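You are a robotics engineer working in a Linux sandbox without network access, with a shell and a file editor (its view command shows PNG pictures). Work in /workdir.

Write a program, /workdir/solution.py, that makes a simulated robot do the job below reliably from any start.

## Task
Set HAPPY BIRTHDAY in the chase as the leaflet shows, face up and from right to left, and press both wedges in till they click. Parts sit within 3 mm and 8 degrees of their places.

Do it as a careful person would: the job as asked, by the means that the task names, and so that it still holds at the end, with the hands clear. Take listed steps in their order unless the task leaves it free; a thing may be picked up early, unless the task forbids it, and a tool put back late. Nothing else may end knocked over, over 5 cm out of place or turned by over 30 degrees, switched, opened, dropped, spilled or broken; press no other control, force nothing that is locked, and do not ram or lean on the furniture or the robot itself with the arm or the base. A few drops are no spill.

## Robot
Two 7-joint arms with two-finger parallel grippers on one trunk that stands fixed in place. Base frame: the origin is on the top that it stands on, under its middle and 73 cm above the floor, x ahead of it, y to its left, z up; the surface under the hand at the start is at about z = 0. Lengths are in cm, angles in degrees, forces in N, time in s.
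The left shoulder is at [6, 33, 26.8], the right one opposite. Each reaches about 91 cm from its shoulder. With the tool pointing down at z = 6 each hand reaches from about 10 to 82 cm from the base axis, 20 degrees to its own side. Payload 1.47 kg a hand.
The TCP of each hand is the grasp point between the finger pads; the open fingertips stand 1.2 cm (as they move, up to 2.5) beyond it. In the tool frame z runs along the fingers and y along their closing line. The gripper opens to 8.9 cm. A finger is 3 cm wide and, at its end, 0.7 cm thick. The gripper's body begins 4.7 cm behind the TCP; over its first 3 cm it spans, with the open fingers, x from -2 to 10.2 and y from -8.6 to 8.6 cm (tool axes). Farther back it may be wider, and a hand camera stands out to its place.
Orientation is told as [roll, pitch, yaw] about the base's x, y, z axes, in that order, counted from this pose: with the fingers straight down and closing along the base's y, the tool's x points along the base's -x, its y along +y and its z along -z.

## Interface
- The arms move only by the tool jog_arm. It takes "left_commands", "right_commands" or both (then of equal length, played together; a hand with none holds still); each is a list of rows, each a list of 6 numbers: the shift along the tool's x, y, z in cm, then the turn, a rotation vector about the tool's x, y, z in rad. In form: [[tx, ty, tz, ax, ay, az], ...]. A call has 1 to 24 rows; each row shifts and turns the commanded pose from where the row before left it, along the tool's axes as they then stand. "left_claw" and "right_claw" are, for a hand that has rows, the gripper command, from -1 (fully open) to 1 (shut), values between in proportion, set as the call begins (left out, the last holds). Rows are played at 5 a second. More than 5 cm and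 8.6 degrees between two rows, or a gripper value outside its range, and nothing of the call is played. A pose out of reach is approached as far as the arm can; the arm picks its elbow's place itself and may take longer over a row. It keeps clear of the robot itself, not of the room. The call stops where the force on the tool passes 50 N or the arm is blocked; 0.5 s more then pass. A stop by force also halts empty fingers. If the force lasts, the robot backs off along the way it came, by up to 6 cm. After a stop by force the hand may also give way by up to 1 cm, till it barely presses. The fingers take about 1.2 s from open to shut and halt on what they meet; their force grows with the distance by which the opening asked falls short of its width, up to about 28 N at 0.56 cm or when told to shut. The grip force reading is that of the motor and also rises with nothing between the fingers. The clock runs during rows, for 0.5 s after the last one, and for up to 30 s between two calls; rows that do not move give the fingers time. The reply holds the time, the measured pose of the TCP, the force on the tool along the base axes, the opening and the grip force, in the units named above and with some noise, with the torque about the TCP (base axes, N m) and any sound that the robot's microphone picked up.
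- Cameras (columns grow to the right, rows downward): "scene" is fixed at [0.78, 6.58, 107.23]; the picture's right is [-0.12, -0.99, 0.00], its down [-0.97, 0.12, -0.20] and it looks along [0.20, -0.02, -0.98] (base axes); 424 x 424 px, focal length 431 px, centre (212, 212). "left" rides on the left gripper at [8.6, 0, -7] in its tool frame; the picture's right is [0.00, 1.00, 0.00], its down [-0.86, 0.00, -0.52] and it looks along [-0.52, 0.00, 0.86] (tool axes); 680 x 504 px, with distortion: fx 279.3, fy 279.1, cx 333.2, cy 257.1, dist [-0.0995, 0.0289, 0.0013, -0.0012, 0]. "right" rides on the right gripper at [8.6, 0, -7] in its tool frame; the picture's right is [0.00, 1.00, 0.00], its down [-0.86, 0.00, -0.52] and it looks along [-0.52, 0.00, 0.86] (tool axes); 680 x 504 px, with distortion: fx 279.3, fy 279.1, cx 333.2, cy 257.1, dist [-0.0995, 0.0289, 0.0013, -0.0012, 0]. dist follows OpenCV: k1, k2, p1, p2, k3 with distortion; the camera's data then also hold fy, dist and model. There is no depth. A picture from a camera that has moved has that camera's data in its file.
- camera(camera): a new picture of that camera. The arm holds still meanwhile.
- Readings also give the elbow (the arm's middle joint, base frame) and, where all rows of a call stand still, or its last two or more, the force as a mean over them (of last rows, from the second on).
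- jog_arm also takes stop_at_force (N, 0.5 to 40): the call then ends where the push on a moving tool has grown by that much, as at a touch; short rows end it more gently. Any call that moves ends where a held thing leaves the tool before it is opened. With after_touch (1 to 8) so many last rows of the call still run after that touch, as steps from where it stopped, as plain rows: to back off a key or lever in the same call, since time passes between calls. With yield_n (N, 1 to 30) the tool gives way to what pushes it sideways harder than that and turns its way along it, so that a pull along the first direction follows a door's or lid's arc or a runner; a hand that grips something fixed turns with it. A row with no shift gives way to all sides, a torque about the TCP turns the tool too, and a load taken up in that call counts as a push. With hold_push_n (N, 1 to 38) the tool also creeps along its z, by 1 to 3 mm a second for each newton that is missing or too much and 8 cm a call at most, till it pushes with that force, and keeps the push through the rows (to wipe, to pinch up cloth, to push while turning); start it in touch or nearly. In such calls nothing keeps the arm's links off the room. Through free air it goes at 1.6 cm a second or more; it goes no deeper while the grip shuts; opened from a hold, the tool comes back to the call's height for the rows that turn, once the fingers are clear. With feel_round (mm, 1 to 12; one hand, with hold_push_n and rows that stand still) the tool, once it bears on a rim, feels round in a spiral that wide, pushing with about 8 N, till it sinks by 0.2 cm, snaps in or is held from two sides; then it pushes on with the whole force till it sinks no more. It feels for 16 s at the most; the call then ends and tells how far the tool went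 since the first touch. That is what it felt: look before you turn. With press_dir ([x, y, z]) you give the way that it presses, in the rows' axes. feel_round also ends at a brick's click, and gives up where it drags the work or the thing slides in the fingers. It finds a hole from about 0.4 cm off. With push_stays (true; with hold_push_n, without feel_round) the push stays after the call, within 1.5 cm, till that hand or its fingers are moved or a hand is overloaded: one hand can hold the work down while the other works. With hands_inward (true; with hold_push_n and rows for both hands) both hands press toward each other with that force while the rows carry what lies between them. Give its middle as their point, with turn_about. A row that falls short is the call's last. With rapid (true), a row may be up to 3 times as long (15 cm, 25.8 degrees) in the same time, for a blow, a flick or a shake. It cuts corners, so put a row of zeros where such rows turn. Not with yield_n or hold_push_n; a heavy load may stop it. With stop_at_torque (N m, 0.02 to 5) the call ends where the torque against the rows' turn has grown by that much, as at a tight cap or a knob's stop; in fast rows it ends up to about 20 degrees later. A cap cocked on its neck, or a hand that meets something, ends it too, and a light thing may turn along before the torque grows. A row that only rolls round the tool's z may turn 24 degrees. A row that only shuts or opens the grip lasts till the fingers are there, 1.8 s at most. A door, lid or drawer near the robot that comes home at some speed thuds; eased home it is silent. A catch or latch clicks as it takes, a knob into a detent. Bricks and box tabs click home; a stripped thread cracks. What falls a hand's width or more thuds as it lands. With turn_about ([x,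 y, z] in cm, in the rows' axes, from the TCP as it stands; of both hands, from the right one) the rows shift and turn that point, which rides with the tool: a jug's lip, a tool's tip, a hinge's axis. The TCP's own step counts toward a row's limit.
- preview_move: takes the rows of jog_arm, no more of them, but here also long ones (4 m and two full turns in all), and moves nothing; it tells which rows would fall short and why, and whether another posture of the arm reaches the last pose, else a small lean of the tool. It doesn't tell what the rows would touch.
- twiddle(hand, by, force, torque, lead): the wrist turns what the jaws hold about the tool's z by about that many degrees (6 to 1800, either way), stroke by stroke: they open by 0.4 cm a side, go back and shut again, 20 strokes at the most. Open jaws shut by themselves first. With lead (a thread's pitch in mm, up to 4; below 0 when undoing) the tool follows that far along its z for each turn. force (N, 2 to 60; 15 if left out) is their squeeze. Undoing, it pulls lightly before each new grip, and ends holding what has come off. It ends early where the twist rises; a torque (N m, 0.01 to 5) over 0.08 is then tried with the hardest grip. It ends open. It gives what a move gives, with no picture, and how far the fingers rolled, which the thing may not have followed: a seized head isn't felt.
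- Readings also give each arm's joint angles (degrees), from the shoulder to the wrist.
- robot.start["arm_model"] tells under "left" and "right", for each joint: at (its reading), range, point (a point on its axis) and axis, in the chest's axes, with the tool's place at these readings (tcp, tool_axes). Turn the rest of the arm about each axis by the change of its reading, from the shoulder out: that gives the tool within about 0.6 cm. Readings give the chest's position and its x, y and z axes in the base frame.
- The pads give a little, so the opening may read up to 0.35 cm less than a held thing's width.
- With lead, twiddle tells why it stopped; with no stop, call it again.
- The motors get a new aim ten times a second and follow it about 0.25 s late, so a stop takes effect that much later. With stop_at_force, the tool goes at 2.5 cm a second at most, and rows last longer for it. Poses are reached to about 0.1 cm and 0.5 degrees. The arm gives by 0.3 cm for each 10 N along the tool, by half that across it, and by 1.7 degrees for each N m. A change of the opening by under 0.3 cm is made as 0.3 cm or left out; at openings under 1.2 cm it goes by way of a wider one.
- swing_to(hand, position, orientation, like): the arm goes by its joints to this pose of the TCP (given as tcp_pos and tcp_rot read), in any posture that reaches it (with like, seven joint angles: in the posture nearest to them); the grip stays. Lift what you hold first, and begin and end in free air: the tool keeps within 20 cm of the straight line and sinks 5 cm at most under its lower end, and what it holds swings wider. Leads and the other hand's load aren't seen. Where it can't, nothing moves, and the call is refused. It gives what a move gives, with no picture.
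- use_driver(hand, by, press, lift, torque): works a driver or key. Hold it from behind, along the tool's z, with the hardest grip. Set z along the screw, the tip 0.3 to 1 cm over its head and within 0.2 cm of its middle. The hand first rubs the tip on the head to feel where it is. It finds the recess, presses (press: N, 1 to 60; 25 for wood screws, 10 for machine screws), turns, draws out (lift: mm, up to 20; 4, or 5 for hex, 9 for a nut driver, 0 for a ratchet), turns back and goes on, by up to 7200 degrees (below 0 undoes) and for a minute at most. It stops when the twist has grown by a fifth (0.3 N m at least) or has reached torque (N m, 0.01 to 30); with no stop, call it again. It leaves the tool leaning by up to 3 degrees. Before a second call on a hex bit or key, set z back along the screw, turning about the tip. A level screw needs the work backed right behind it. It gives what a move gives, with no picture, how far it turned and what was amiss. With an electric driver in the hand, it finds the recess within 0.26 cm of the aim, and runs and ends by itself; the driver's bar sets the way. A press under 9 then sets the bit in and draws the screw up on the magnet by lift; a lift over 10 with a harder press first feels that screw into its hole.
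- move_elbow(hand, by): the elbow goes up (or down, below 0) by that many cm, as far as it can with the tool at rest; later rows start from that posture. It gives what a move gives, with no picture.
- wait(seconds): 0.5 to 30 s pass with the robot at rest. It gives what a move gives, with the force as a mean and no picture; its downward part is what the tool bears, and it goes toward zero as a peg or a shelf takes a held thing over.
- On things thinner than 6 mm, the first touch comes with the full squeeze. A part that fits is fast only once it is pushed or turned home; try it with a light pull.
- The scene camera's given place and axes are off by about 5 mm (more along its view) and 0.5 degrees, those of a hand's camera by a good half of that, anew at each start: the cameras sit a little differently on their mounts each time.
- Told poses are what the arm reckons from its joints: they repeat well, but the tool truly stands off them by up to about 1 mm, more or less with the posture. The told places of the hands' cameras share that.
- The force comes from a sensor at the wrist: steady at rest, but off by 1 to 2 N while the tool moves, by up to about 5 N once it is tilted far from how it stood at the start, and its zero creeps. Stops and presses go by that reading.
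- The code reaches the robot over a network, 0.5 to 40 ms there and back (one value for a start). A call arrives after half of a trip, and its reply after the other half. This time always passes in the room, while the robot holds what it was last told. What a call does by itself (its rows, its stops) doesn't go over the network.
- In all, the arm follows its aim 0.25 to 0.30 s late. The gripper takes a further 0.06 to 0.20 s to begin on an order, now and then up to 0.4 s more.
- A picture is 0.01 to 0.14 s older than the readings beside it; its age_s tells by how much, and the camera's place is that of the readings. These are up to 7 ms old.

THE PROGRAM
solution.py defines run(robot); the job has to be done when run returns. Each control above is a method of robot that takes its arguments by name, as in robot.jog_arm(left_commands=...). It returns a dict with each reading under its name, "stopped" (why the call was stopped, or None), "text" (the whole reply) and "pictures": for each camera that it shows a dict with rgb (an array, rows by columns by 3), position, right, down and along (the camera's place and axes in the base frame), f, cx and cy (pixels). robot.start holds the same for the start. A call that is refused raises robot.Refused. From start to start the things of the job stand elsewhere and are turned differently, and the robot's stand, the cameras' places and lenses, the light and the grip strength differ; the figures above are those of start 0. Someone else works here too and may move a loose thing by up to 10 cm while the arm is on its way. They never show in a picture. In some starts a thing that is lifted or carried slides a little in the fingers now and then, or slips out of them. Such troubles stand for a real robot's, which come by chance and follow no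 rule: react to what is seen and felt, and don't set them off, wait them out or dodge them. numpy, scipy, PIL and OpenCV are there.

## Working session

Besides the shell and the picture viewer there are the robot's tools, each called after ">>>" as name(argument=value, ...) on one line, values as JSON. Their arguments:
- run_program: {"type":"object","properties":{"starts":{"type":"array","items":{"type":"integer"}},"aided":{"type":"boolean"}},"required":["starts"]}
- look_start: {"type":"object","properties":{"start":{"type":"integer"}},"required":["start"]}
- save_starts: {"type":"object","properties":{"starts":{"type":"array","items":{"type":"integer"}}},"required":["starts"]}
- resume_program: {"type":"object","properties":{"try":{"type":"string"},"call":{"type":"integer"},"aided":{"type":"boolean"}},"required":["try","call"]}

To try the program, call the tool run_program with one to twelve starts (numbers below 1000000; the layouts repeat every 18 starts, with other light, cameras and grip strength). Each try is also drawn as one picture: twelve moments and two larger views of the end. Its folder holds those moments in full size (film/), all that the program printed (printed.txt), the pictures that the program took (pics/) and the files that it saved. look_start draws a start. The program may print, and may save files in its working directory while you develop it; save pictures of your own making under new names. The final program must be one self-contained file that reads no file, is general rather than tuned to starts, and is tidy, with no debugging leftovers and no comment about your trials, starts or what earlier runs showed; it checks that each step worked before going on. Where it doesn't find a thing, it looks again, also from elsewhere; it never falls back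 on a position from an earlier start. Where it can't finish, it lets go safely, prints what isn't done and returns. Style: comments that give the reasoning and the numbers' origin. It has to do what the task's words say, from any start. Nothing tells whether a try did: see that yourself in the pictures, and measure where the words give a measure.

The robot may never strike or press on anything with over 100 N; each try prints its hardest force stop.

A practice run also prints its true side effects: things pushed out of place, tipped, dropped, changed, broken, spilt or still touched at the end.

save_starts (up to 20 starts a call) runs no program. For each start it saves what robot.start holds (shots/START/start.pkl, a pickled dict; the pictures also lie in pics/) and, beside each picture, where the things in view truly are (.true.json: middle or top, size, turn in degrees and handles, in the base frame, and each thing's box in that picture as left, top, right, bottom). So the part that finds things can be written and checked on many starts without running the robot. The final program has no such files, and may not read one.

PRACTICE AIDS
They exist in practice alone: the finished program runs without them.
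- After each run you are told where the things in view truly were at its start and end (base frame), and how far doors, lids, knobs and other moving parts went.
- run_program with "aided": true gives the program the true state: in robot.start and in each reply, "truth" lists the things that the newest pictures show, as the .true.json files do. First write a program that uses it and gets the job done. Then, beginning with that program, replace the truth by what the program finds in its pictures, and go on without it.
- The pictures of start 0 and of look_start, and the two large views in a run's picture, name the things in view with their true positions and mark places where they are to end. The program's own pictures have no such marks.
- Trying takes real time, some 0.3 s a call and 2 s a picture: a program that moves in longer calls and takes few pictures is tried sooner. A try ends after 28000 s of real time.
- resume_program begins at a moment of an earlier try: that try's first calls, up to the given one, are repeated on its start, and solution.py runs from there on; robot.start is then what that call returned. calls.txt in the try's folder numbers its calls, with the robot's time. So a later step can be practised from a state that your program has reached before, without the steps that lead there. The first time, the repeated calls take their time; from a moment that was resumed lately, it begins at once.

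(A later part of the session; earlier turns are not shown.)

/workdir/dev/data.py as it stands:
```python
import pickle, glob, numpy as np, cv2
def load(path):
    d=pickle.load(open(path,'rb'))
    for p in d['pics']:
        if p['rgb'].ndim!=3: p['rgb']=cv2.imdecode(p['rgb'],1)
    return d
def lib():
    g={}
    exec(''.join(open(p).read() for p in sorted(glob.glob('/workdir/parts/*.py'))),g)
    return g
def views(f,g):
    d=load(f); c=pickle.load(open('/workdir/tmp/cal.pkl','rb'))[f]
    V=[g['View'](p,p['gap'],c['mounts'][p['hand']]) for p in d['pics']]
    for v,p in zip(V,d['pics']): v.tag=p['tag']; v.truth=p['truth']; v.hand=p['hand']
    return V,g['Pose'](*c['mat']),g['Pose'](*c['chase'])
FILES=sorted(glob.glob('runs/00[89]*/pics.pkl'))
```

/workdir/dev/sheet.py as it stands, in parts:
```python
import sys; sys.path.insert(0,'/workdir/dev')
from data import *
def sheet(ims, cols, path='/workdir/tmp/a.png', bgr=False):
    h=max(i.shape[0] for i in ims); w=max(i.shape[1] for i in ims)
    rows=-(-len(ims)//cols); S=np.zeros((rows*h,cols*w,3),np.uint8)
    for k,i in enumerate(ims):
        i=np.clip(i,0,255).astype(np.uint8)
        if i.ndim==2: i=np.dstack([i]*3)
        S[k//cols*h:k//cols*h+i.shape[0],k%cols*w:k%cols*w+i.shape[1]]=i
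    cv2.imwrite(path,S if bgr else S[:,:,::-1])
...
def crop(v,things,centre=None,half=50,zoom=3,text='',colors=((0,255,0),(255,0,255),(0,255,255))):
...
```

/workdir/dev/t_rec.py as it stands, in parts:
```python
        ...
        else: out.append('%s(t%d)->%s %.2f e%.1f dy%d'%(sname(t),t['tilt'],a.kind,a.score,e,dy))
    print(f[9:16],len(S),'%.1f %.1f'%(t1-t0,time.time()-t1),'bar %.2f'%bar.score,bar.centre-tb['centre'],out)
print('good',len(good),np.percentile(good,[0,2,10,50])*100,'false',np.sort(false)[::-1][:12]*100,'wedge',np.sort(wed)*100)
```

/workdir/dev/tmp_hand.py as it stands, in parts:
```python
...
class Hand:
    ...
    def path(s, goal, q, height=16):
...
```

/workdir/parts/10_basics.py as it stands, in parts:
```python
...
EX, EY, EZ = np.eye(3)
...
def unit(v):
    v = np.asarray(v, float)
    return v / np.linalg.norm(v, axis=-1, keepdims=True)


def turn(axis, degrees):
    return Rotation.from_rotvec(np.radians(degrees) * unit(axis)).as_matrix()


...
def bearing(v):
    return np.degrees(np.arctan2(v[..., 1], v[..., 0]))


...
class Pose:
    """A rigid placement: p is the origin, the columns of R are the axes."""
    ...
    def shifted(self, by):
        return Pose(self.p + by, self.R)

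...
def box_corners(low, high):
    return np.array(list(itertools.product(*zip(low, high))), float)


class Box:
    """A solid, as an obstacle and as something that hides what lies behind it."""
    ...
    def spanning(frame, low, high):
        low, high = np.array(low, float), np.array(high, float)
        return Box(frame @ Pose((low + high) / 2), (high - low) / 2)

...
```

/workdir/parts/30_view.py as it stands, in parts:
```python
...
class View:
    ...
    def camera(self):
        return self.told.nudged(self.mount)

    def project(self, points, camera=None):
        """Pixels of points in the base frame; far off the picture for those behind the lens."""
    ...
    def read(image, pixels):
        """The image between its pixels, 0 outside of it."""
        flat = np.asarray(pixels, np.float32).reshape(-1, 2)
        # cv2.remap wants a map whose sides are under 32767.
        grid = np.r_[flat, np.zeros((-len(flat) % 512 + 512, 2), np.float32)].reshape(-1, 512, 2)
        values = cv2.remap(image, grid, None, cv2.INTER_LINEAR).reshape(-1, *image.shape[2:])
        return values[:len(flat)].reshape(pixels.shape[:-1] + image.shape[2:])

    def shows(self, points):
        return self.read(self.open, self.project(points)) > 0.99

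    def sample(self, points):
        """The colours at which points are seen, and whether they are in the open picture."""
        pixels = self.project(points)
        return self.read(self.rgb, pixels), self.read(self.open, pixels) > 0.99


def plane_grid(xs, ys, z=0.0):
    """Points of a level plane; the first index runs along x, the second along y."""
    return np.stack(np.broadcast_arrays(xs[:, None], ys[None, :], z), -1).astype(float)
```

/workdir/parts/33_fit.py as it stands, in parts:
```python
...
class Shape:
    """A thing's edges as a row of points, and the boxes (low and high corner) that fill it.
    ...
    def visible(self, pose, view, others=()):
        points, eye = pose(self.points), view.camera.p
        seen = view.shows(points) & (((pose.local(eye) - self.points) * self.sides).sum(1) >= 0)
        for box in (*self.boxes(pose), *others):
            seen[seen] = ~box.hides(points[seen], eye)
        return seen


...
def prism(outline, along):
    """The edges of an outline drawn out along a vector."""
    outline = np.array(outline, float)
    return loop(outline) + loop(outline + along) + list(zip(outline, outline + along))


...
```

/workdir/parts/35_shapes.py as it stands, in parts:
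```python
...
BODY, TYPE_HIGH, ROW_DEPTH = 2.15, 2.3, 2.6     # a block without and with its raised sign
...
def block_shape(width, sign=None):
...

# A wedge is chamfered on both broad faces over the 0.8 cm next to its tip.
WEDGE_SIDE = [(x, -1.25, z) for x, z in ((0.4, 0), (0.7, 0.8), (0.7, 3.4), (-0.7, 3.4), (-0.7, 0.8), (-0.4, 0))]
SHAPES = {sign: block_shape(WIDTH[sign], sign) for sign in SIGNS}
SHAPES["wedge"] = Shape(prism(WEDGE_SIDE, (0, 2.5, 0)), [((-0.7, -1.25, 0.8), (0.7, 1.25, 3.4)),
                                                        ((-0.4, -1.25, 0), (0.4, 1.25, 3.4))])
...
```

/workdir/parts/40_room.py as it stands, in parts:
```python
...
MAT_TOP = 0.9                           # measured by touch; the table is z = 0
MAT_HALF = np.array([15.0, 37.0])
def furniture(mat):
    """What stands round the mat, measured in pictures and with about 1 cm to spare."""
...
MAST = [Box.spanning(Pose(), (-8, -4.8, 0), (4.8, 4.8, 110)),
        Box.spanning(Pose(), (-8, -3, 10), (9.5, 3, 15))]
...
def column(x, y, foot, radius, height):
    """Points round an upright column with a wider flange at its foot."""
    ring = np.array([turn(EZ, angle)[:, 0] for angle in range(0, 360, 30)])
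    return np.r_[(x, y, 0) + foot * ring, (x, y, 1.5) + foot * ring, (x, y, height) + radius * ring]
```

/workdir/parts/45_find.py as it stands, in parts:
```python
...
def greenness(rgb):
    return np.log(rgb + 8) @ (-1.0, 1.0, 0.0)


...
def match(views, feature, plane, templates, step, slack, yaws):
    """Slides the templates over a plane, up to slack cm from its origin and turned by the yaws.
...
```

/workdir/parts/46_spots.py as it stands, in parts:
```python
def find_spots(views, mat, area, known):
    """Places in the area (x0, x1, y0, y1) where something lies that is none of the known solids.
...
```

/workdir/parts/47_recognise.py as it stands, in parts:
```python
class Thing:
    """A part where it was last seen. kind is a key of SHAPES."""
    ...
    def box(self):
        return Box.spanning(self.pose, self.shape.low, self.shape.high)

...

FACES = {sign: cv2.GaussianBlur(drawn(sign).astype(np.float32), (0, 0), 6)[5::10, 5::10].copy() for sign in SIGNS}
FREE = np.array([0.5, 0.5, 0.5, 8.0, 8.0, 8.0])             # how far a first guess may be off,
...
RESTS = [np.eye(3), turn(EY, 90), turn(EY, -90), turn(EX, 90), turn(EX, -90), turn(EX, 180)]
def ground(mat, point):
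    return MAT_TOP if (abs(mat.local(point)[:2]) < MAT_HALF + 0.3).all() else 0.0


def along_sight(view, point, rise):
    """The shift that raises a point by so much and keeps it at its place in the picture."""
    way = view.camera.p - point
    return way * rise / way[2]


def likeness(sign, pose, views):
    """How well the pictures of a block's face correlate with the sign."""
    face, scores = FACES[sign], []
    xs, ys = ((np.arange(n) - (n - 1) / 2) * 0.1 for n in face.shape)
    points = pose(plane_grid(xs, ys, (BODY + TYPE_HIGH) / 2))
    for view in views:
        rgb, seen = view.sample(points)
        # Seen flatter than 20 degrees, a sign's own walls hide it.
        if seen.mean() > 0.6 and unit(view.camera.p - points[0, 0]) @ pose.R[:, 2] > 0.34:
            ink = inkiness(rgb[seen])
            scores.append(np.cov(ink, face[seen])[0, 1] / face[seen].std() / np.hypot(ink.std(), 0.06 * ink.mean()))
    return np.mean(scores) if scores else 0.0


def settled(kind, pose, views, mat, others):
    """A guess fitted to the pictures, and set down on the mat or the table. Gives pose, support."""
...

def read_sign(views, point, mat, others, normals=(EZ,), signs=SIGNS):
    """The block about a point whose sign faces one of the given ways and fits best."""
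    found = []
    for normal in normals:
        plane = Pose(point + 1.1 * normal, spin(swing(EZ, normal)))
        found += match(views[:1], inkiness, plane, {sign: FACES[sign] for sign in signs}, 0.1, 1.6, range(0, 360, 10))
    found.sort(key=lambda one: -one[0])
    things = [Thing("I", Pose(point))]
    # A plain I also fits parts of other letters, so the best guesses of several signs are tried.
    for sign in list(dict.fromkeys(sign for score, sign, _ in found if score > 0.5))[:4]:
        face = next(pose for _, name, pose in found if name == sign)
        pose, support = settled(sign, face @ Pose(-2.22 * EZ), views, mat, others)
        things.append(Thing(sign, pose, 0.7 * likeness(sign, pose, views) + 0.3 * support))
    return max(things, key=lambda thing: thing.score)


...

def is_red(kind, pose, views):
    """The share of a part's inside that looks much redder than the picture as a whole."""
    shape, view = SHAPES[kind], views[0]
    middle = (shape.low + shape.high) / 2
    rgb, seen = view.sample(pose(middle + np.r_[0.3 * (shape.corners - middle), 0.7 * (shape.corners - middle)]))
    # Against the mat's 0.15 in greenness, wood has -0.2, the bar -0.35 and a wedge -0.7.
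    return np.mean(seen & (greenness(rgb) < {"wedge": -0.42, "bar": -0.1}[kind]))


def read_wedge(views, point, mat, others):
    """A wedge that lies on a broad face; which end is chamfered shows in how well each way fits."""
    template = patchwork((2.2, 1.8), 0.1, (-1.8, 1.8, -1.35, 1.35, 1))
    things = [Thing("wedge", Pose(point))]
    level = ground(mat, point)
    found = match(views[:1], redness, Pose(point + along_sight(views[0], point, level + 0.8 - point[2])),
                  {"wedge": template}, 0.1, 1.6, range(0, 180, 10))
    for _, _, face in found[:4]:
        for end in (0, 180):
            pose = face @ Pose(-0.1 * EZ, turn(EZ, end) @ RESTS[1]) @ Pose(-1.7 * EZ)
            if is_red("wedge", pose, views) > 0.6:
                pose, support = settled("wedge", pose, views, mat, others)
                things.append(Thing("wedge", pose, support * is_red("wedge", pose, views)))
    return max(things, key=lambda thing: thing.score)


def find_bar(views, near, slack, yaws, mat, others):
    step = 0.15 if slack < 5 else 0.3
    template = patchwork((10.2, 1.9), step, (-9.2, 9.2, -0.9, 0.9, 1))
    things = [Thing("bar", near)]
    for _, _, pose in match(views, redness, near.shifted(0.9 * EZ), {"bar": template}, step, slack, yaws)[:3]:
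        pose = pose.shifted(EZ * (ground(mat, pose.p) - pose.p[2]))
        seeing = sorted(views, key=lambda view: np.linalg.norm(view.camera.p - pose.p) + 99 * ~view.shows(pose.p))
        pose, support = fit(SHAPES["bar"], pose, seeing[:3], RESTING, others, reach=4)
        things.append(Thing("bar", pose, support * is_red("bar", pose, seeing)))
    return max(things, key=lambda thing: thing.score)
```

View /workdir/tmp/a.png

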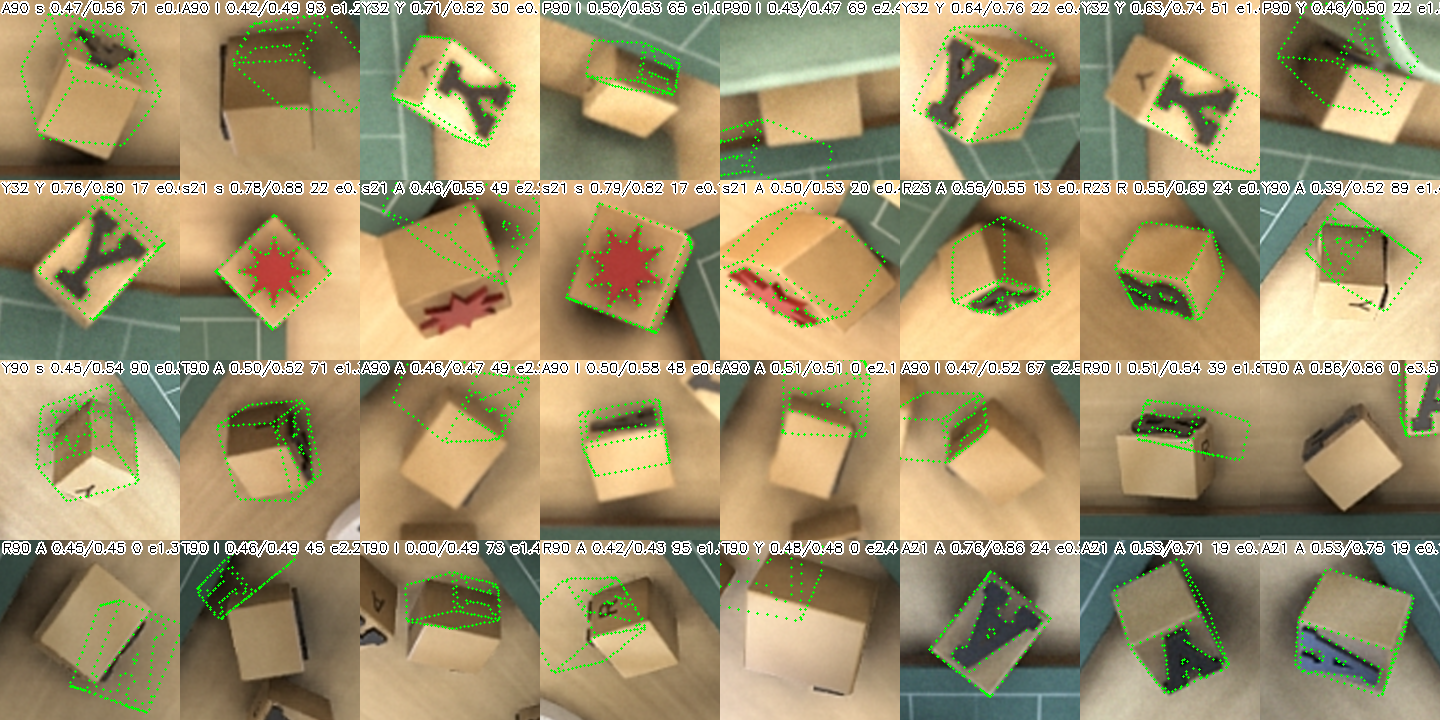

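```bash
cd /workdir; python3 - <<'E'
s=open('parts/47_recognise.py').read()
i=s.index('def read_sign'); j=s.index('def is_red')
s=s[:i]+'''def read_sign(views, planes, slack, yaws, mat, others):
    """The block whose sign lies on one of the planes and fits the pictures best."""
    found = []
    for plane in planes:
        view = max(views, key=lambda view: plane.local(view.camera.p)[2] / np.linalg.norm(view.camera.p - plane.p) ** 2)
        if unit(plane.local(view.camera.p))[2] > 0.4:
            found += match([view], inkiness, plane, FACES, 0.1, slack, yaws)
    found.sort(key=lambda one: -one[0])
    things = [Thing("I", planes[0])]
    # A plain I also fits parts of other letters, so the best guesses of several signs are tried.
    for sign in list(dict.fromkeys(sign for score, sign, _ in found if score > 0.45))[:4]:
        face = next(pose for _, name, pose in found if name == sign)
        pose, support = settled(sign, face @ Pose(-SIGN_AT * EZ), views, mat, others)
        things.append(Thing(sign, pose, 0.7 * likeness(sign, pose, views) + 0.3 * support))
    return max(things, key=lambda thing: thing.score)


def read_upright(views, point, mat, others):
    plane = Pose(point + along_sight(views[0], point, ground(mat, point) + SIGN_AT - point[2]))
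    return read_sign(views, [plane], 1.6, range(0, 360, 10), mat, others)


def read_sides(views, box, mat, others):
    """The sign on any face of a block whose outline is known."""
    planes = [box.pose @ Pose(rest[:, 2] * box.half, rest) for rest in RESTS]
    return read_sign(views, planes, 0.6, [yaw + by for yaw in range(0, 360, 90) for by in (-5, 0, 5)], mat, others)


def find_outline(views, point, kinds, mat, others):
    """The part about a point, however it lies, by its edges alone. It takes views from several sides."""
    local = mat.local(point)
    beyond = abs(local[:2]) - MAT_HALF
    tilts = [np.eye(3)]
    if -0.5 < beyond.max() < 2:
        # What has slid half off the mat leans away from it, by 18 to 32 degrees.
        out = mat.R[:, beyond.argmax()] * np.sign(local[beyond.argmax()])
        tilts.append(turn(np.cross(EZ, out), 24))
    guesses = []
    for kind, rest, yaw, tilt in itertools.product(kinds, RESTS, range(0, 180, 15), tilts):
        shape = SHAPES[kind]
        if kind == "wedge" or rest[2].sum() > 0:        # a box looks the same upside down
            R = tilt @ turn(EZ, yaw) @ rest
            pose = Pose(point - R @ (shape.low + shape.high) / 2, R)
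            corners = pose(shape.corners)
            level = ground(mat, point) if tilt is tilts[0] else 0.0
            pose = pose.shifted(EZ * (level - corners[:, 2].min()))
            guesses.append((fit(shape, pose, views, (0.6, 0.6, 0.05, 2, 2, 8), others, reach=8), kind))
    guesses.sort(key=lambda guess: -guess[0][1])
    things = [Thing(kind, *settled(kind, pose, views, mat, others)) for (pose, _), kind in guesses[:6]]
    return max(things, key=lambda thing: thing.score)


'''+s[j:]
s=s.replace("(BODY + TYPE_HIGH) / 2","SIGN_AT")
s=s.replace("FACES = {","SIGN_AT = (BODY + TYPE_HIGH) / 2\nFACES = {")
open('parts/47_recognise.py','w').write(s)
s=open('parts/35_shapes.py').read()
s=s.replace('SHAPES["wedge"] =','PLAIN = {"narrow block": 1.3, "block": 2.0, "wide block": 2.6}      # blocks whose sign isn\'t known\nSHAPES.update({kind: block_shape(width) for kind, width in PLAIN.items()})\nSHAPES["wedge"] =')
open('parts/35_shapes.py','w').write(s)
E
cat > dev/t_rec3.py <<'E'
import sys,time; sys.path.insert(0,'/workdir/dev')
from data import *
from sheet import sheet,crop
G=lib(); globals().update(G)
np.set_printoptions(precision=1,suppress=True,linewidth=200)
def sname(t): return t['name'].split()[1].upper() if 'letter' in t['name'] else t['name'].split()[0]
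ims=[]
for f in FILES:
    V,mat,ch=views(f,G)
    fixed=[b.corners(.5) for b in furniture(mat)+MAST]+[column(6,s*33,7.3,6,27) for s in (1,-1)]+[column(0,0,7,5,9)]+[Box.spanning(ch,SHAPES['chase'].low,SHAPES['chase'].high).corners(0.4)]
    for tag in dict.fromkeys(v.tag for v in V if v.tag.startswith('around') and 'block' in v.tag):
        vs=[v for v in V if v.tag==tag]; t=[t for t in vs[0].truth if t['name'] in tag and t['tilt']>0]
        if not t: print('none',f,tag); continue
        t=t[0]; c=np.array(t['centre'])
        S=find_spots(vs,mat,(c[0]-4,c[0]+4,c[1]-4,c[1]+4),fixed); p=min(S,key=lambda s:np.linalg.norm(s[1]-c))[1]
        t0=time.time(); a=find_outline(vs,p,PLAIN,mat,furniture(mat)); t1=time.time(); b=read_sides(vs,a.box,mat,furniture(mat))
        tl=lambda a:np.degrees(np.arccos(abs(a.pose.R[2]).max()))
        print(f[9:16],sname(t),t['tilt'],'spot err',(p-c)[:2],a.kind,'%.2f tilt %d'%(a.score,tl(a)),a.centre-c,'|',b.kind,'%.2f %d'%(b.score,np.degrees(np.arccos(b.pose.R[2,2]))),b.centre-c,'%.1f %.1f'%(t1-t0,time.time()-t1))
        ims+=[crop(v,[b if b.score>.6 else a],c,45,2,f[14:16]+sname(t)) for v in vs]
sheet(ims,8)
E
python3 dev/t_rec3.py
```

```text
start13 A 90 spot err [-1.   0.2] block 0.32 tilt 0 [-0.2  0.1 -0.2] | star 0.26 89 [-0.3  0.   0. ] 2.3 0.2
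start2/ P 90 spot err [1.8 0.4] narrow block 0.29 tilt 0 [ 2.3 -0.2 -0.4] | Y 0.15 0 [ 2.5 -1.3 -0.7] 3.5 0.1
start2/ Y 32 spot err [-0.   1.2] narrow block 0.27 tilt 23 [ 0.1  0.9 -0.3] | Y 0.82 31 [ 0.   0.  -0.1] 3.0 0.1
start14 star 21 spot err [-1.2 -1. ] narrow block 0.19 tilt 0 [-1.1 -0.8 -0.6] | A 0.41 90 [-1.  -1.2 -0.4] 2.3 0.2
start14 R 23 spot err [-1.  -1.4] block 0.21 tilt 0 [-1.  -1.1 -0.5] | star 0.35 90 [-0.6 -1.3 -0.2] 1.6 0.1
start17 Y 90 spot err [-0.4  1.2] narrow block 0.46 tilt 0 [-0.1  0.2 -0. ] | T 0.40 89 [ 0.2 -0.2  0. ] 1.6 0.2
none runs/009_start4/pics.pkl around letter a block
start5/ T 90 spot err [ 0.2 -1.4] block 0.42 tilt 0 [ 0.1 -0.3 -0. ] | I 0.27 0 [-0.3 -1.6  0.1] 1.6 0.1
start6/ A 90 spot err [-2.4  3.8] narrow block 0.35 tilt 0 [-2.4  3.2 -0.4] | Y 0.71 0 [-2.6  3.   0.1] 2.3 0.2
start7/ T 90 spot err [-2.   2.4] block 0.54 tilt 0 [-2.3  2.7  0.1] | A 0.81 0 [-2.3  2.7  0.1] 2.3 0.2
start7/ R 90 spot err [0.2 0.4] block 0.54 tilt 0 [ 0.2 -0.1 -0. ] | I 0.41 90 [ 0.3 -0.5 -0.3] 1.6 0.2
start9/ A 21 spot err [-1. -1.] narrow block 0.23 tilt 0 [-0.8 -1.  -0.5] | T 0.33 0 [-0.4 -0.2 -0.5] 2.3 0.2
```

View /workdir/tmp/a.png

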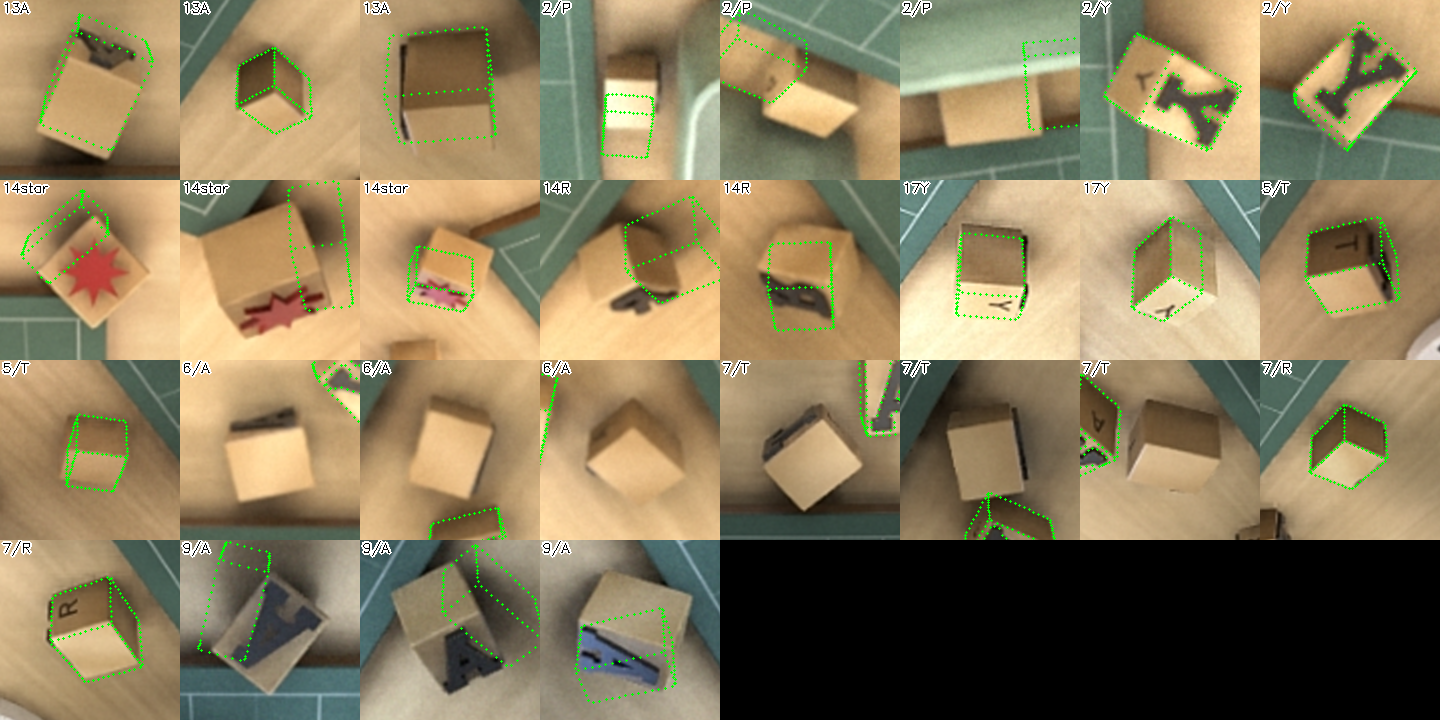

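```bash
cd /workdir; python3 - <<'E'
s=open('parts/47_recognise.py').read()
i=s.index('def find_outline'); j=s.index('def is_red')
s=s[:i]+'''def edge_maps(view):
    """For twelve directions: how near each pixel is to a sharp edge that runs that way."""
    down, right = np.gradient(cv2.GaussianBlur(np.log(view.rgb + 20), (0, 0), 1), axis=(0, 1))
    maps = []
    for angle in np.radians(np.arange(0, 180, 15)):
        c, s = np.cos(angle), np.sin(angle)
        along, across = np.linalg.norm([c * right + s * down, c * down - s * right], axis=3).astype(np.float32)
        # Taking off the slope round about leaves nothing of a soft shadow.
        sharp = np.clip((across - 1.5 * along - cv2.GaussianBlur(across, (0, 0), 4)) / 0.015, 0, 1)
        maps.append(cv2.GaussianBlur(cv2.dilate(sharp * view.open, np.ones((3, 3))), (0, 0), 1.5))
    return np.array(maps)


def lying_poses(kind, point, mat):
    """All the ways, 15 degrees apart, that a part can lie about a point."""
    local = mat.local(point)
    beyond = abs(local[:2]) - MAT_HALF
    stands = [(np.eye(3), level) for level, can in ((0.0, beyond.max() > -1), (MAT_TOP, beyond.max() < 1.5)) if can]
    if -1 < beyond.max() < 3:
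        # What has slid half off the mat leans away from it, by 18 to 32 degrees.
        out = mat.R[:, beyond.argmax()] * np.sign(local[beyond.argmax()])
        stands.append((turn(np.cross(EZ, out), 24), 0.0))
    shape = SHAPES[kind]
    for rest, yaw, (tilt, level) in itertools.product(RESTS, range(0, 180, 15), stands):
        if kind == "wedge" or rest[2].sum() > 0:        # a box looks the same upside down
            R = tilt @ turn(EZ, yaw) @ rest
            pose = Pose(point - R @ (shape.low + shape.high) / 2, R)
            yield pose.shifted(EZ * (level - pose(shape.corners)[:, 2].min()))


def find_outline(views, point, kinds, mat, others):
    """The part within 2 cm of a point, however it lies, by its edges in views from several sides."""
    maps = [edge_maps(view) for view in views]
    shifts = plane_grid(*[np.arange(-2, 2.1, 0.25)] * 2).reshape(-1, 3)
    guesses = []
    for kind in kinds:
        shape = SHAPES[kind]
        for pose in lying_poses(kind, point, mat):
            score = np.zeros(len(shifts))
            for view, edges in zip(views, maps):
                seen = np.flatnonzero(shape.visible(pose, view, others))[::3]
                points = pose(shape.points[seen])
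                way = bearing(view.project(points + 0.01 * shape.tangents[seen] @ pose.R.T) - view.project(points))
                pixels = np.rint(view.project(points + shifts[:, None])).astype(int)
                u, v = np.clip(pixels, 0, np.subtract(edges.shape[:0:-1], 1)).transpose(2, 0, 1)
                # A sum, less a toll for each point: a shape too small can't win by fitting a part.
                score += (edges[np.rint(way / 15).astype(int) % 12, v, u] - 0.2).sum(1)
            guesses.append((score.max(), kind, pose.shifted(shifts[score.argmax()])))
    guesses.sort(key=lambda guess: -guess[0])
    things = [Thing(kind, *settled(kind, pose, views, mat, others)) for _, kind, pose in guesses[:8]]
    return max(things, key=lambda thing: (thing.score - 0.15) * len(thing.shape.points))


'''+s[j:]
open('parts/47_recognise.py','w').write(s)
s=open('dev/t_rec3.py').read()
s=s.replace("p=min(S,key=lambda s:np.linalg.norm(s[1]-c))[1]","p=c+np.r_[np.random.uniform(-1.2,1.2,2),0]")
open('dev/t_rec3.py','w').write(s)
E
python3 dev/t_rec3.py
```

```text
start13 A 90 spot err [-0.9 -0.4] block 0.47 tilt 0 [ 0. -0.  0.] | star 0.26 89 [-0.3  0.1  0. ] 1.4 0.2
start2/ P 90 spot err [ 0.7 -0.7] block 0.59 tilt 0 [ 0.1 -0.1 -0. ] | I 0.59 90 [ 0.  -0.1 -0.3] 1.8 0.2
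start2/ Y 32 spot err [0.5 0.9] block 0.65 tilt 24 [ 0.  -0.  -0.1] | Y 0.81 31 [ 0.   0.  -0.1] 1.2 0.1
start14 star 21 spot err [1.1 1. ] block 0.42 tilt 19 [ 0.  -0.  -0.2] | star 0.62 17 [-0.2 -0.2 -0.1] 2.0 0.2
start14 R 23 spot err [ 0.1 -1.1] block 0.51 tilt 20 [ 0.   0.1 -0.1] | R 0.65 24 [ 0.   0.1 -0.1] 1.3 0.2
start17 Y 90 spot err [1.1 0.7] block 0.47 tilt 0 [ 0.1 -0.1  0. ] | I 0.46 89 [ 0.  -0.2 -0.6] 1.4 0.2
none runs/009_start4/pics.pkl around letter a block
start5/ T 90 spot err [ 0.4 -1.1] block 0.56 tilt 0 [ 0.1 -0.  -0. ] | T 0.18 89 [ 0.6 -1.  -0. ] 1.1 0.1
start6/ A 90 spot err [0.1 0. ] block 0.48 tilt 0 [ 0.1 -0.1 -0. ] | I 0.27 0 [-1.1 -0.9  0.1] 1.5 0.1
start7/ T 90 spot err [ 0.7 -0.4] block 0.60 tilt 0 [ 0.1  0.1 -0. ] | I 0.30 89 [ 0.1  0.1 -0.4] 1.5 0.2
start7/ R 90 spot err [-1.   1.2] block 0.54 tilt 0 [ 0.2 -0.1 -0. ] | I 0.41 90 [ 0.3 -0.5 -0.3] 0.8 0.2
start9/ A 21 spot err [-0.6 -1. ] block 0.60 tilt 21 [ 0.1 -0.   0. ] | A 0.77 21 [ 0.1 -0.  -0. ] 1.6 0.2
```

View /workdir/tmp/a.png

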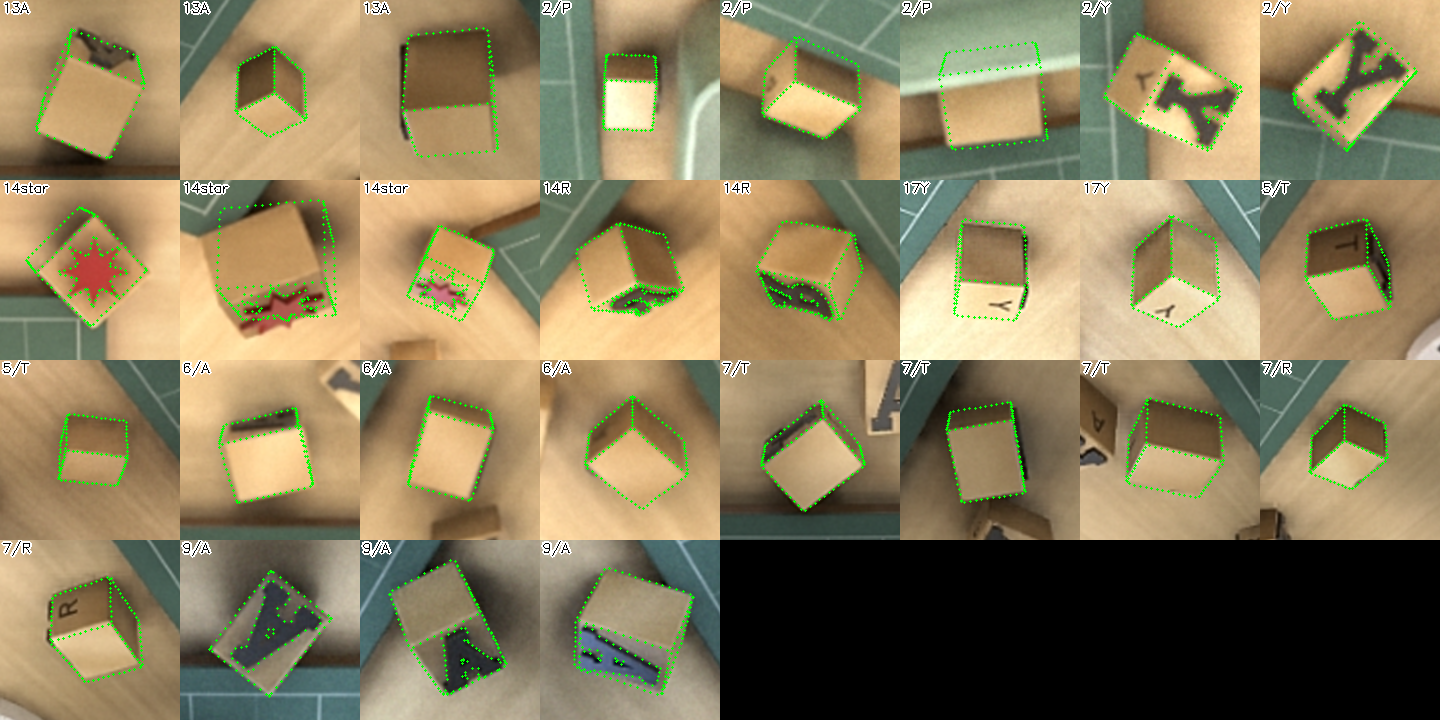

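```bash
cd /workdir; cat > dev/t_wed.py <<'E'
import sys,time; sys.path.insert(0,'/workdir/dev')
from data import *
from sheet import sheet,crop
G=lib(); globals().update(G)
np.set_printoptions(precision=2,suppress=True,linewidth=200)
ims=[]
for f in FILES:
    V,mat,ch=views(f,G); vs=[v for v in V if v.tag in('over','survey')]
    fixed=[Box.spanning(ch,SHAPES['chase'].low,SHAPES['chase'].high).corners(0.4)]
    bar=find_bar(vs,mat.shifted(MAT_TOP*EZ),45,range(0,180,4),mat,[])
    S=find_spots(vs,mat,(mat.p[0]-14,mat.p[0]+15,mat.p[1]-36,mat.p[1]+36),fixed+[bar.box.corners(.5)])
    for s,p in S:
        see=sorted([v for v in vs if v.shows(p+box_corners((-2,-2,0),(2,2,2))).all()],key=lambda v:np.linalg.norm(v.camera.p-p)**2/v.camera.p[2])[:2]
        if s<.4 or not see: continue
        w=read_wedge(see,p+.7*EZ,mat,[])
        if w.score<.35: continue
        near=sorted([v for v in V if v.shows(w.box.corners()).all() and np.linalg.norm(v.camera.p-w.centre)<24],key=lambda v:np.linalg.norm(v.camera.p-w.centre))[:3]
        for v in near:
            a=read_wedge([v],w.centre,mat,[])
            if a.score<.2: continue
            flip=a.pose@Pose((0,0,3.4),turn(EX,180)); s2=settled('wedge',flip,[v],mat,[])[1]
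            ims.append(crop(v,[a],None,45,2,'%s %.2f/%.2f %d %s'%(f[14:16],a.score,s2,bearing(a.pose.R[:,2]),'=' if a.pose.R[:,2]@w.pose.R[:,2]>0 else 'X')))
sheet(ims[:40],8)
E
python3 dev/t_wed.py
```

```text
(no output)
```

View /workdir/tmp/a.png

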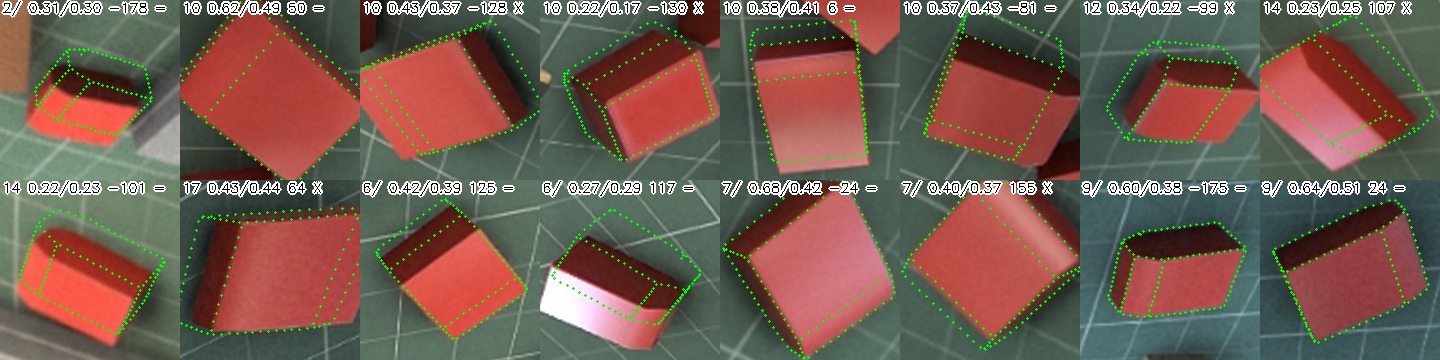

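```bash
cd /workdir; python3 - <<'E'
s=open('parts/47_recognise.py').read()
i=s.index('def read_wedge'); j=s.index('def find_bar')
s=s[:i]+'''def read_wedge(views, point, mat, others):
    rgb, seen = views[0].sample(point + plane_grid(*[np.arange(-1.5, 1.6, 0.25)] * 2))
    if np.mean(seen & (greenness(rgb) < RED["wedge"])) < 0.3:
        return Thing("wedge", Pose(point))
    wedge = find_outline(views, point, ["wedge"], mat, others)
    # The chamfers are all that tells its ends apart.
    ends = [settled("wedge", wedge.pose @ end, views, mat, others) for end in (Pose(), END_FOR_END)]
    pose, support = max(ends, key=lambda end: end[1])
    return Thing("wedge", pose, support * is_red("wedge", pose, views))


'''+s[j:]
s=s.replace('''    # Against the mat's 0.15 in greenness, wood has -0.2, the bar -0.35 and a wedge -0.7.
    return np.mean(seen & (greenness(rgb) < {"wedge": -0.42, "bar": -0.1}[kind]))''','''    return np.mean(seen & (greenness(rgb) < RED[kind]))''')
s=s.replace('def is_red','''# Against the mat's 0.15 in greenness, wood has -0.2, the bar -0.35 and a wedge -0.7.
RED = {"wedge": -0.36, "bar": -0.1}
END_FOR_END = Pose((0, 0, 3.4), turn(EX, 180))


def is_red''')
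open('parts/47_recognise.py','w').write(s)
s=open('parts/35_shapes.py').read()
i=s.index('# A wedge is chamfered'); j=s.index('SHAPES = {')
s=s[:i]+'''def wedge_shape(long=0.8, tip=0.4):
    """Both broad faces are chamfered toward the tip; the bend between them doesn't show."""
    side = [(x, -1.25, z) for x, z in ((tip, 0), (0.7, long), (0.7, 3.4), (-0.7, 3.4), (-0.7, long), (-tip, 0))]
    edges = [(a, b) for a, b in prism(side, (0, 2.5, 0)) if not a[2] == b[2] == long]
    return Shape(edges, [((-0.7, -1.25, long), (0.7, 1.25, 3.4)), ((-tip, -1.25, 0), (tip, 1.25, 3.4))], 0.15)


'''+s[j:]
i=s.index('SHAPES["wedge"] ='); j=s.index('SHAPES["bar"]')
s=s[:i]+'SHAPES["wedge"] = wedge_shape()\n'+s[j:]
open('parts/35_shapes.py','w').write(s)
s=open('dev/t_wed.py').read()
s=s.replace("            if a.score<.2: continue\n","            if a.score<.2: continue\n            keep.append((v,a.pose))\n").replace("ims=[]","ims=[]; keep=[]")
s+='''
for long in (.5,.6,.7,.8,.9,1.0):
    print(long,[round(float(np.mean([fit(wedge_shape(long,tip),p,[v],FREE,reach=2)[1] for v,p in keep])),3) for tip in (.2,.25,.3,.35,.4,.45,.5)])
'''
open('dev/t_wed.py','w').write(s)
E
time python3 dev/t_wed.py
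```

```text
0.5 [0.705, 0.74, 0.754, 0.78, 0.801, 0.788, 0.756]
0.6 [0.699, 0.726, 0.749, 0.786, 0.811, 0.801, 0.767]
0.7 [0.681, 0.71, 0.742, 0.785, 0.809, 0.802, 0.766]
0.8 [0.677, 0.704, 0.726, 0.769, 0.798, 0.794, 0.762]
0.9 [0.664, 0.695, 0.715, 0.761, 0.792, 0.786, 0.761]
1.0 [0.653, 0.688, 0.705, 0.748, 0.78, 0.774, 0.753]
real	0m36.643s
user	0m36.219s
sys	0m1.130s
```

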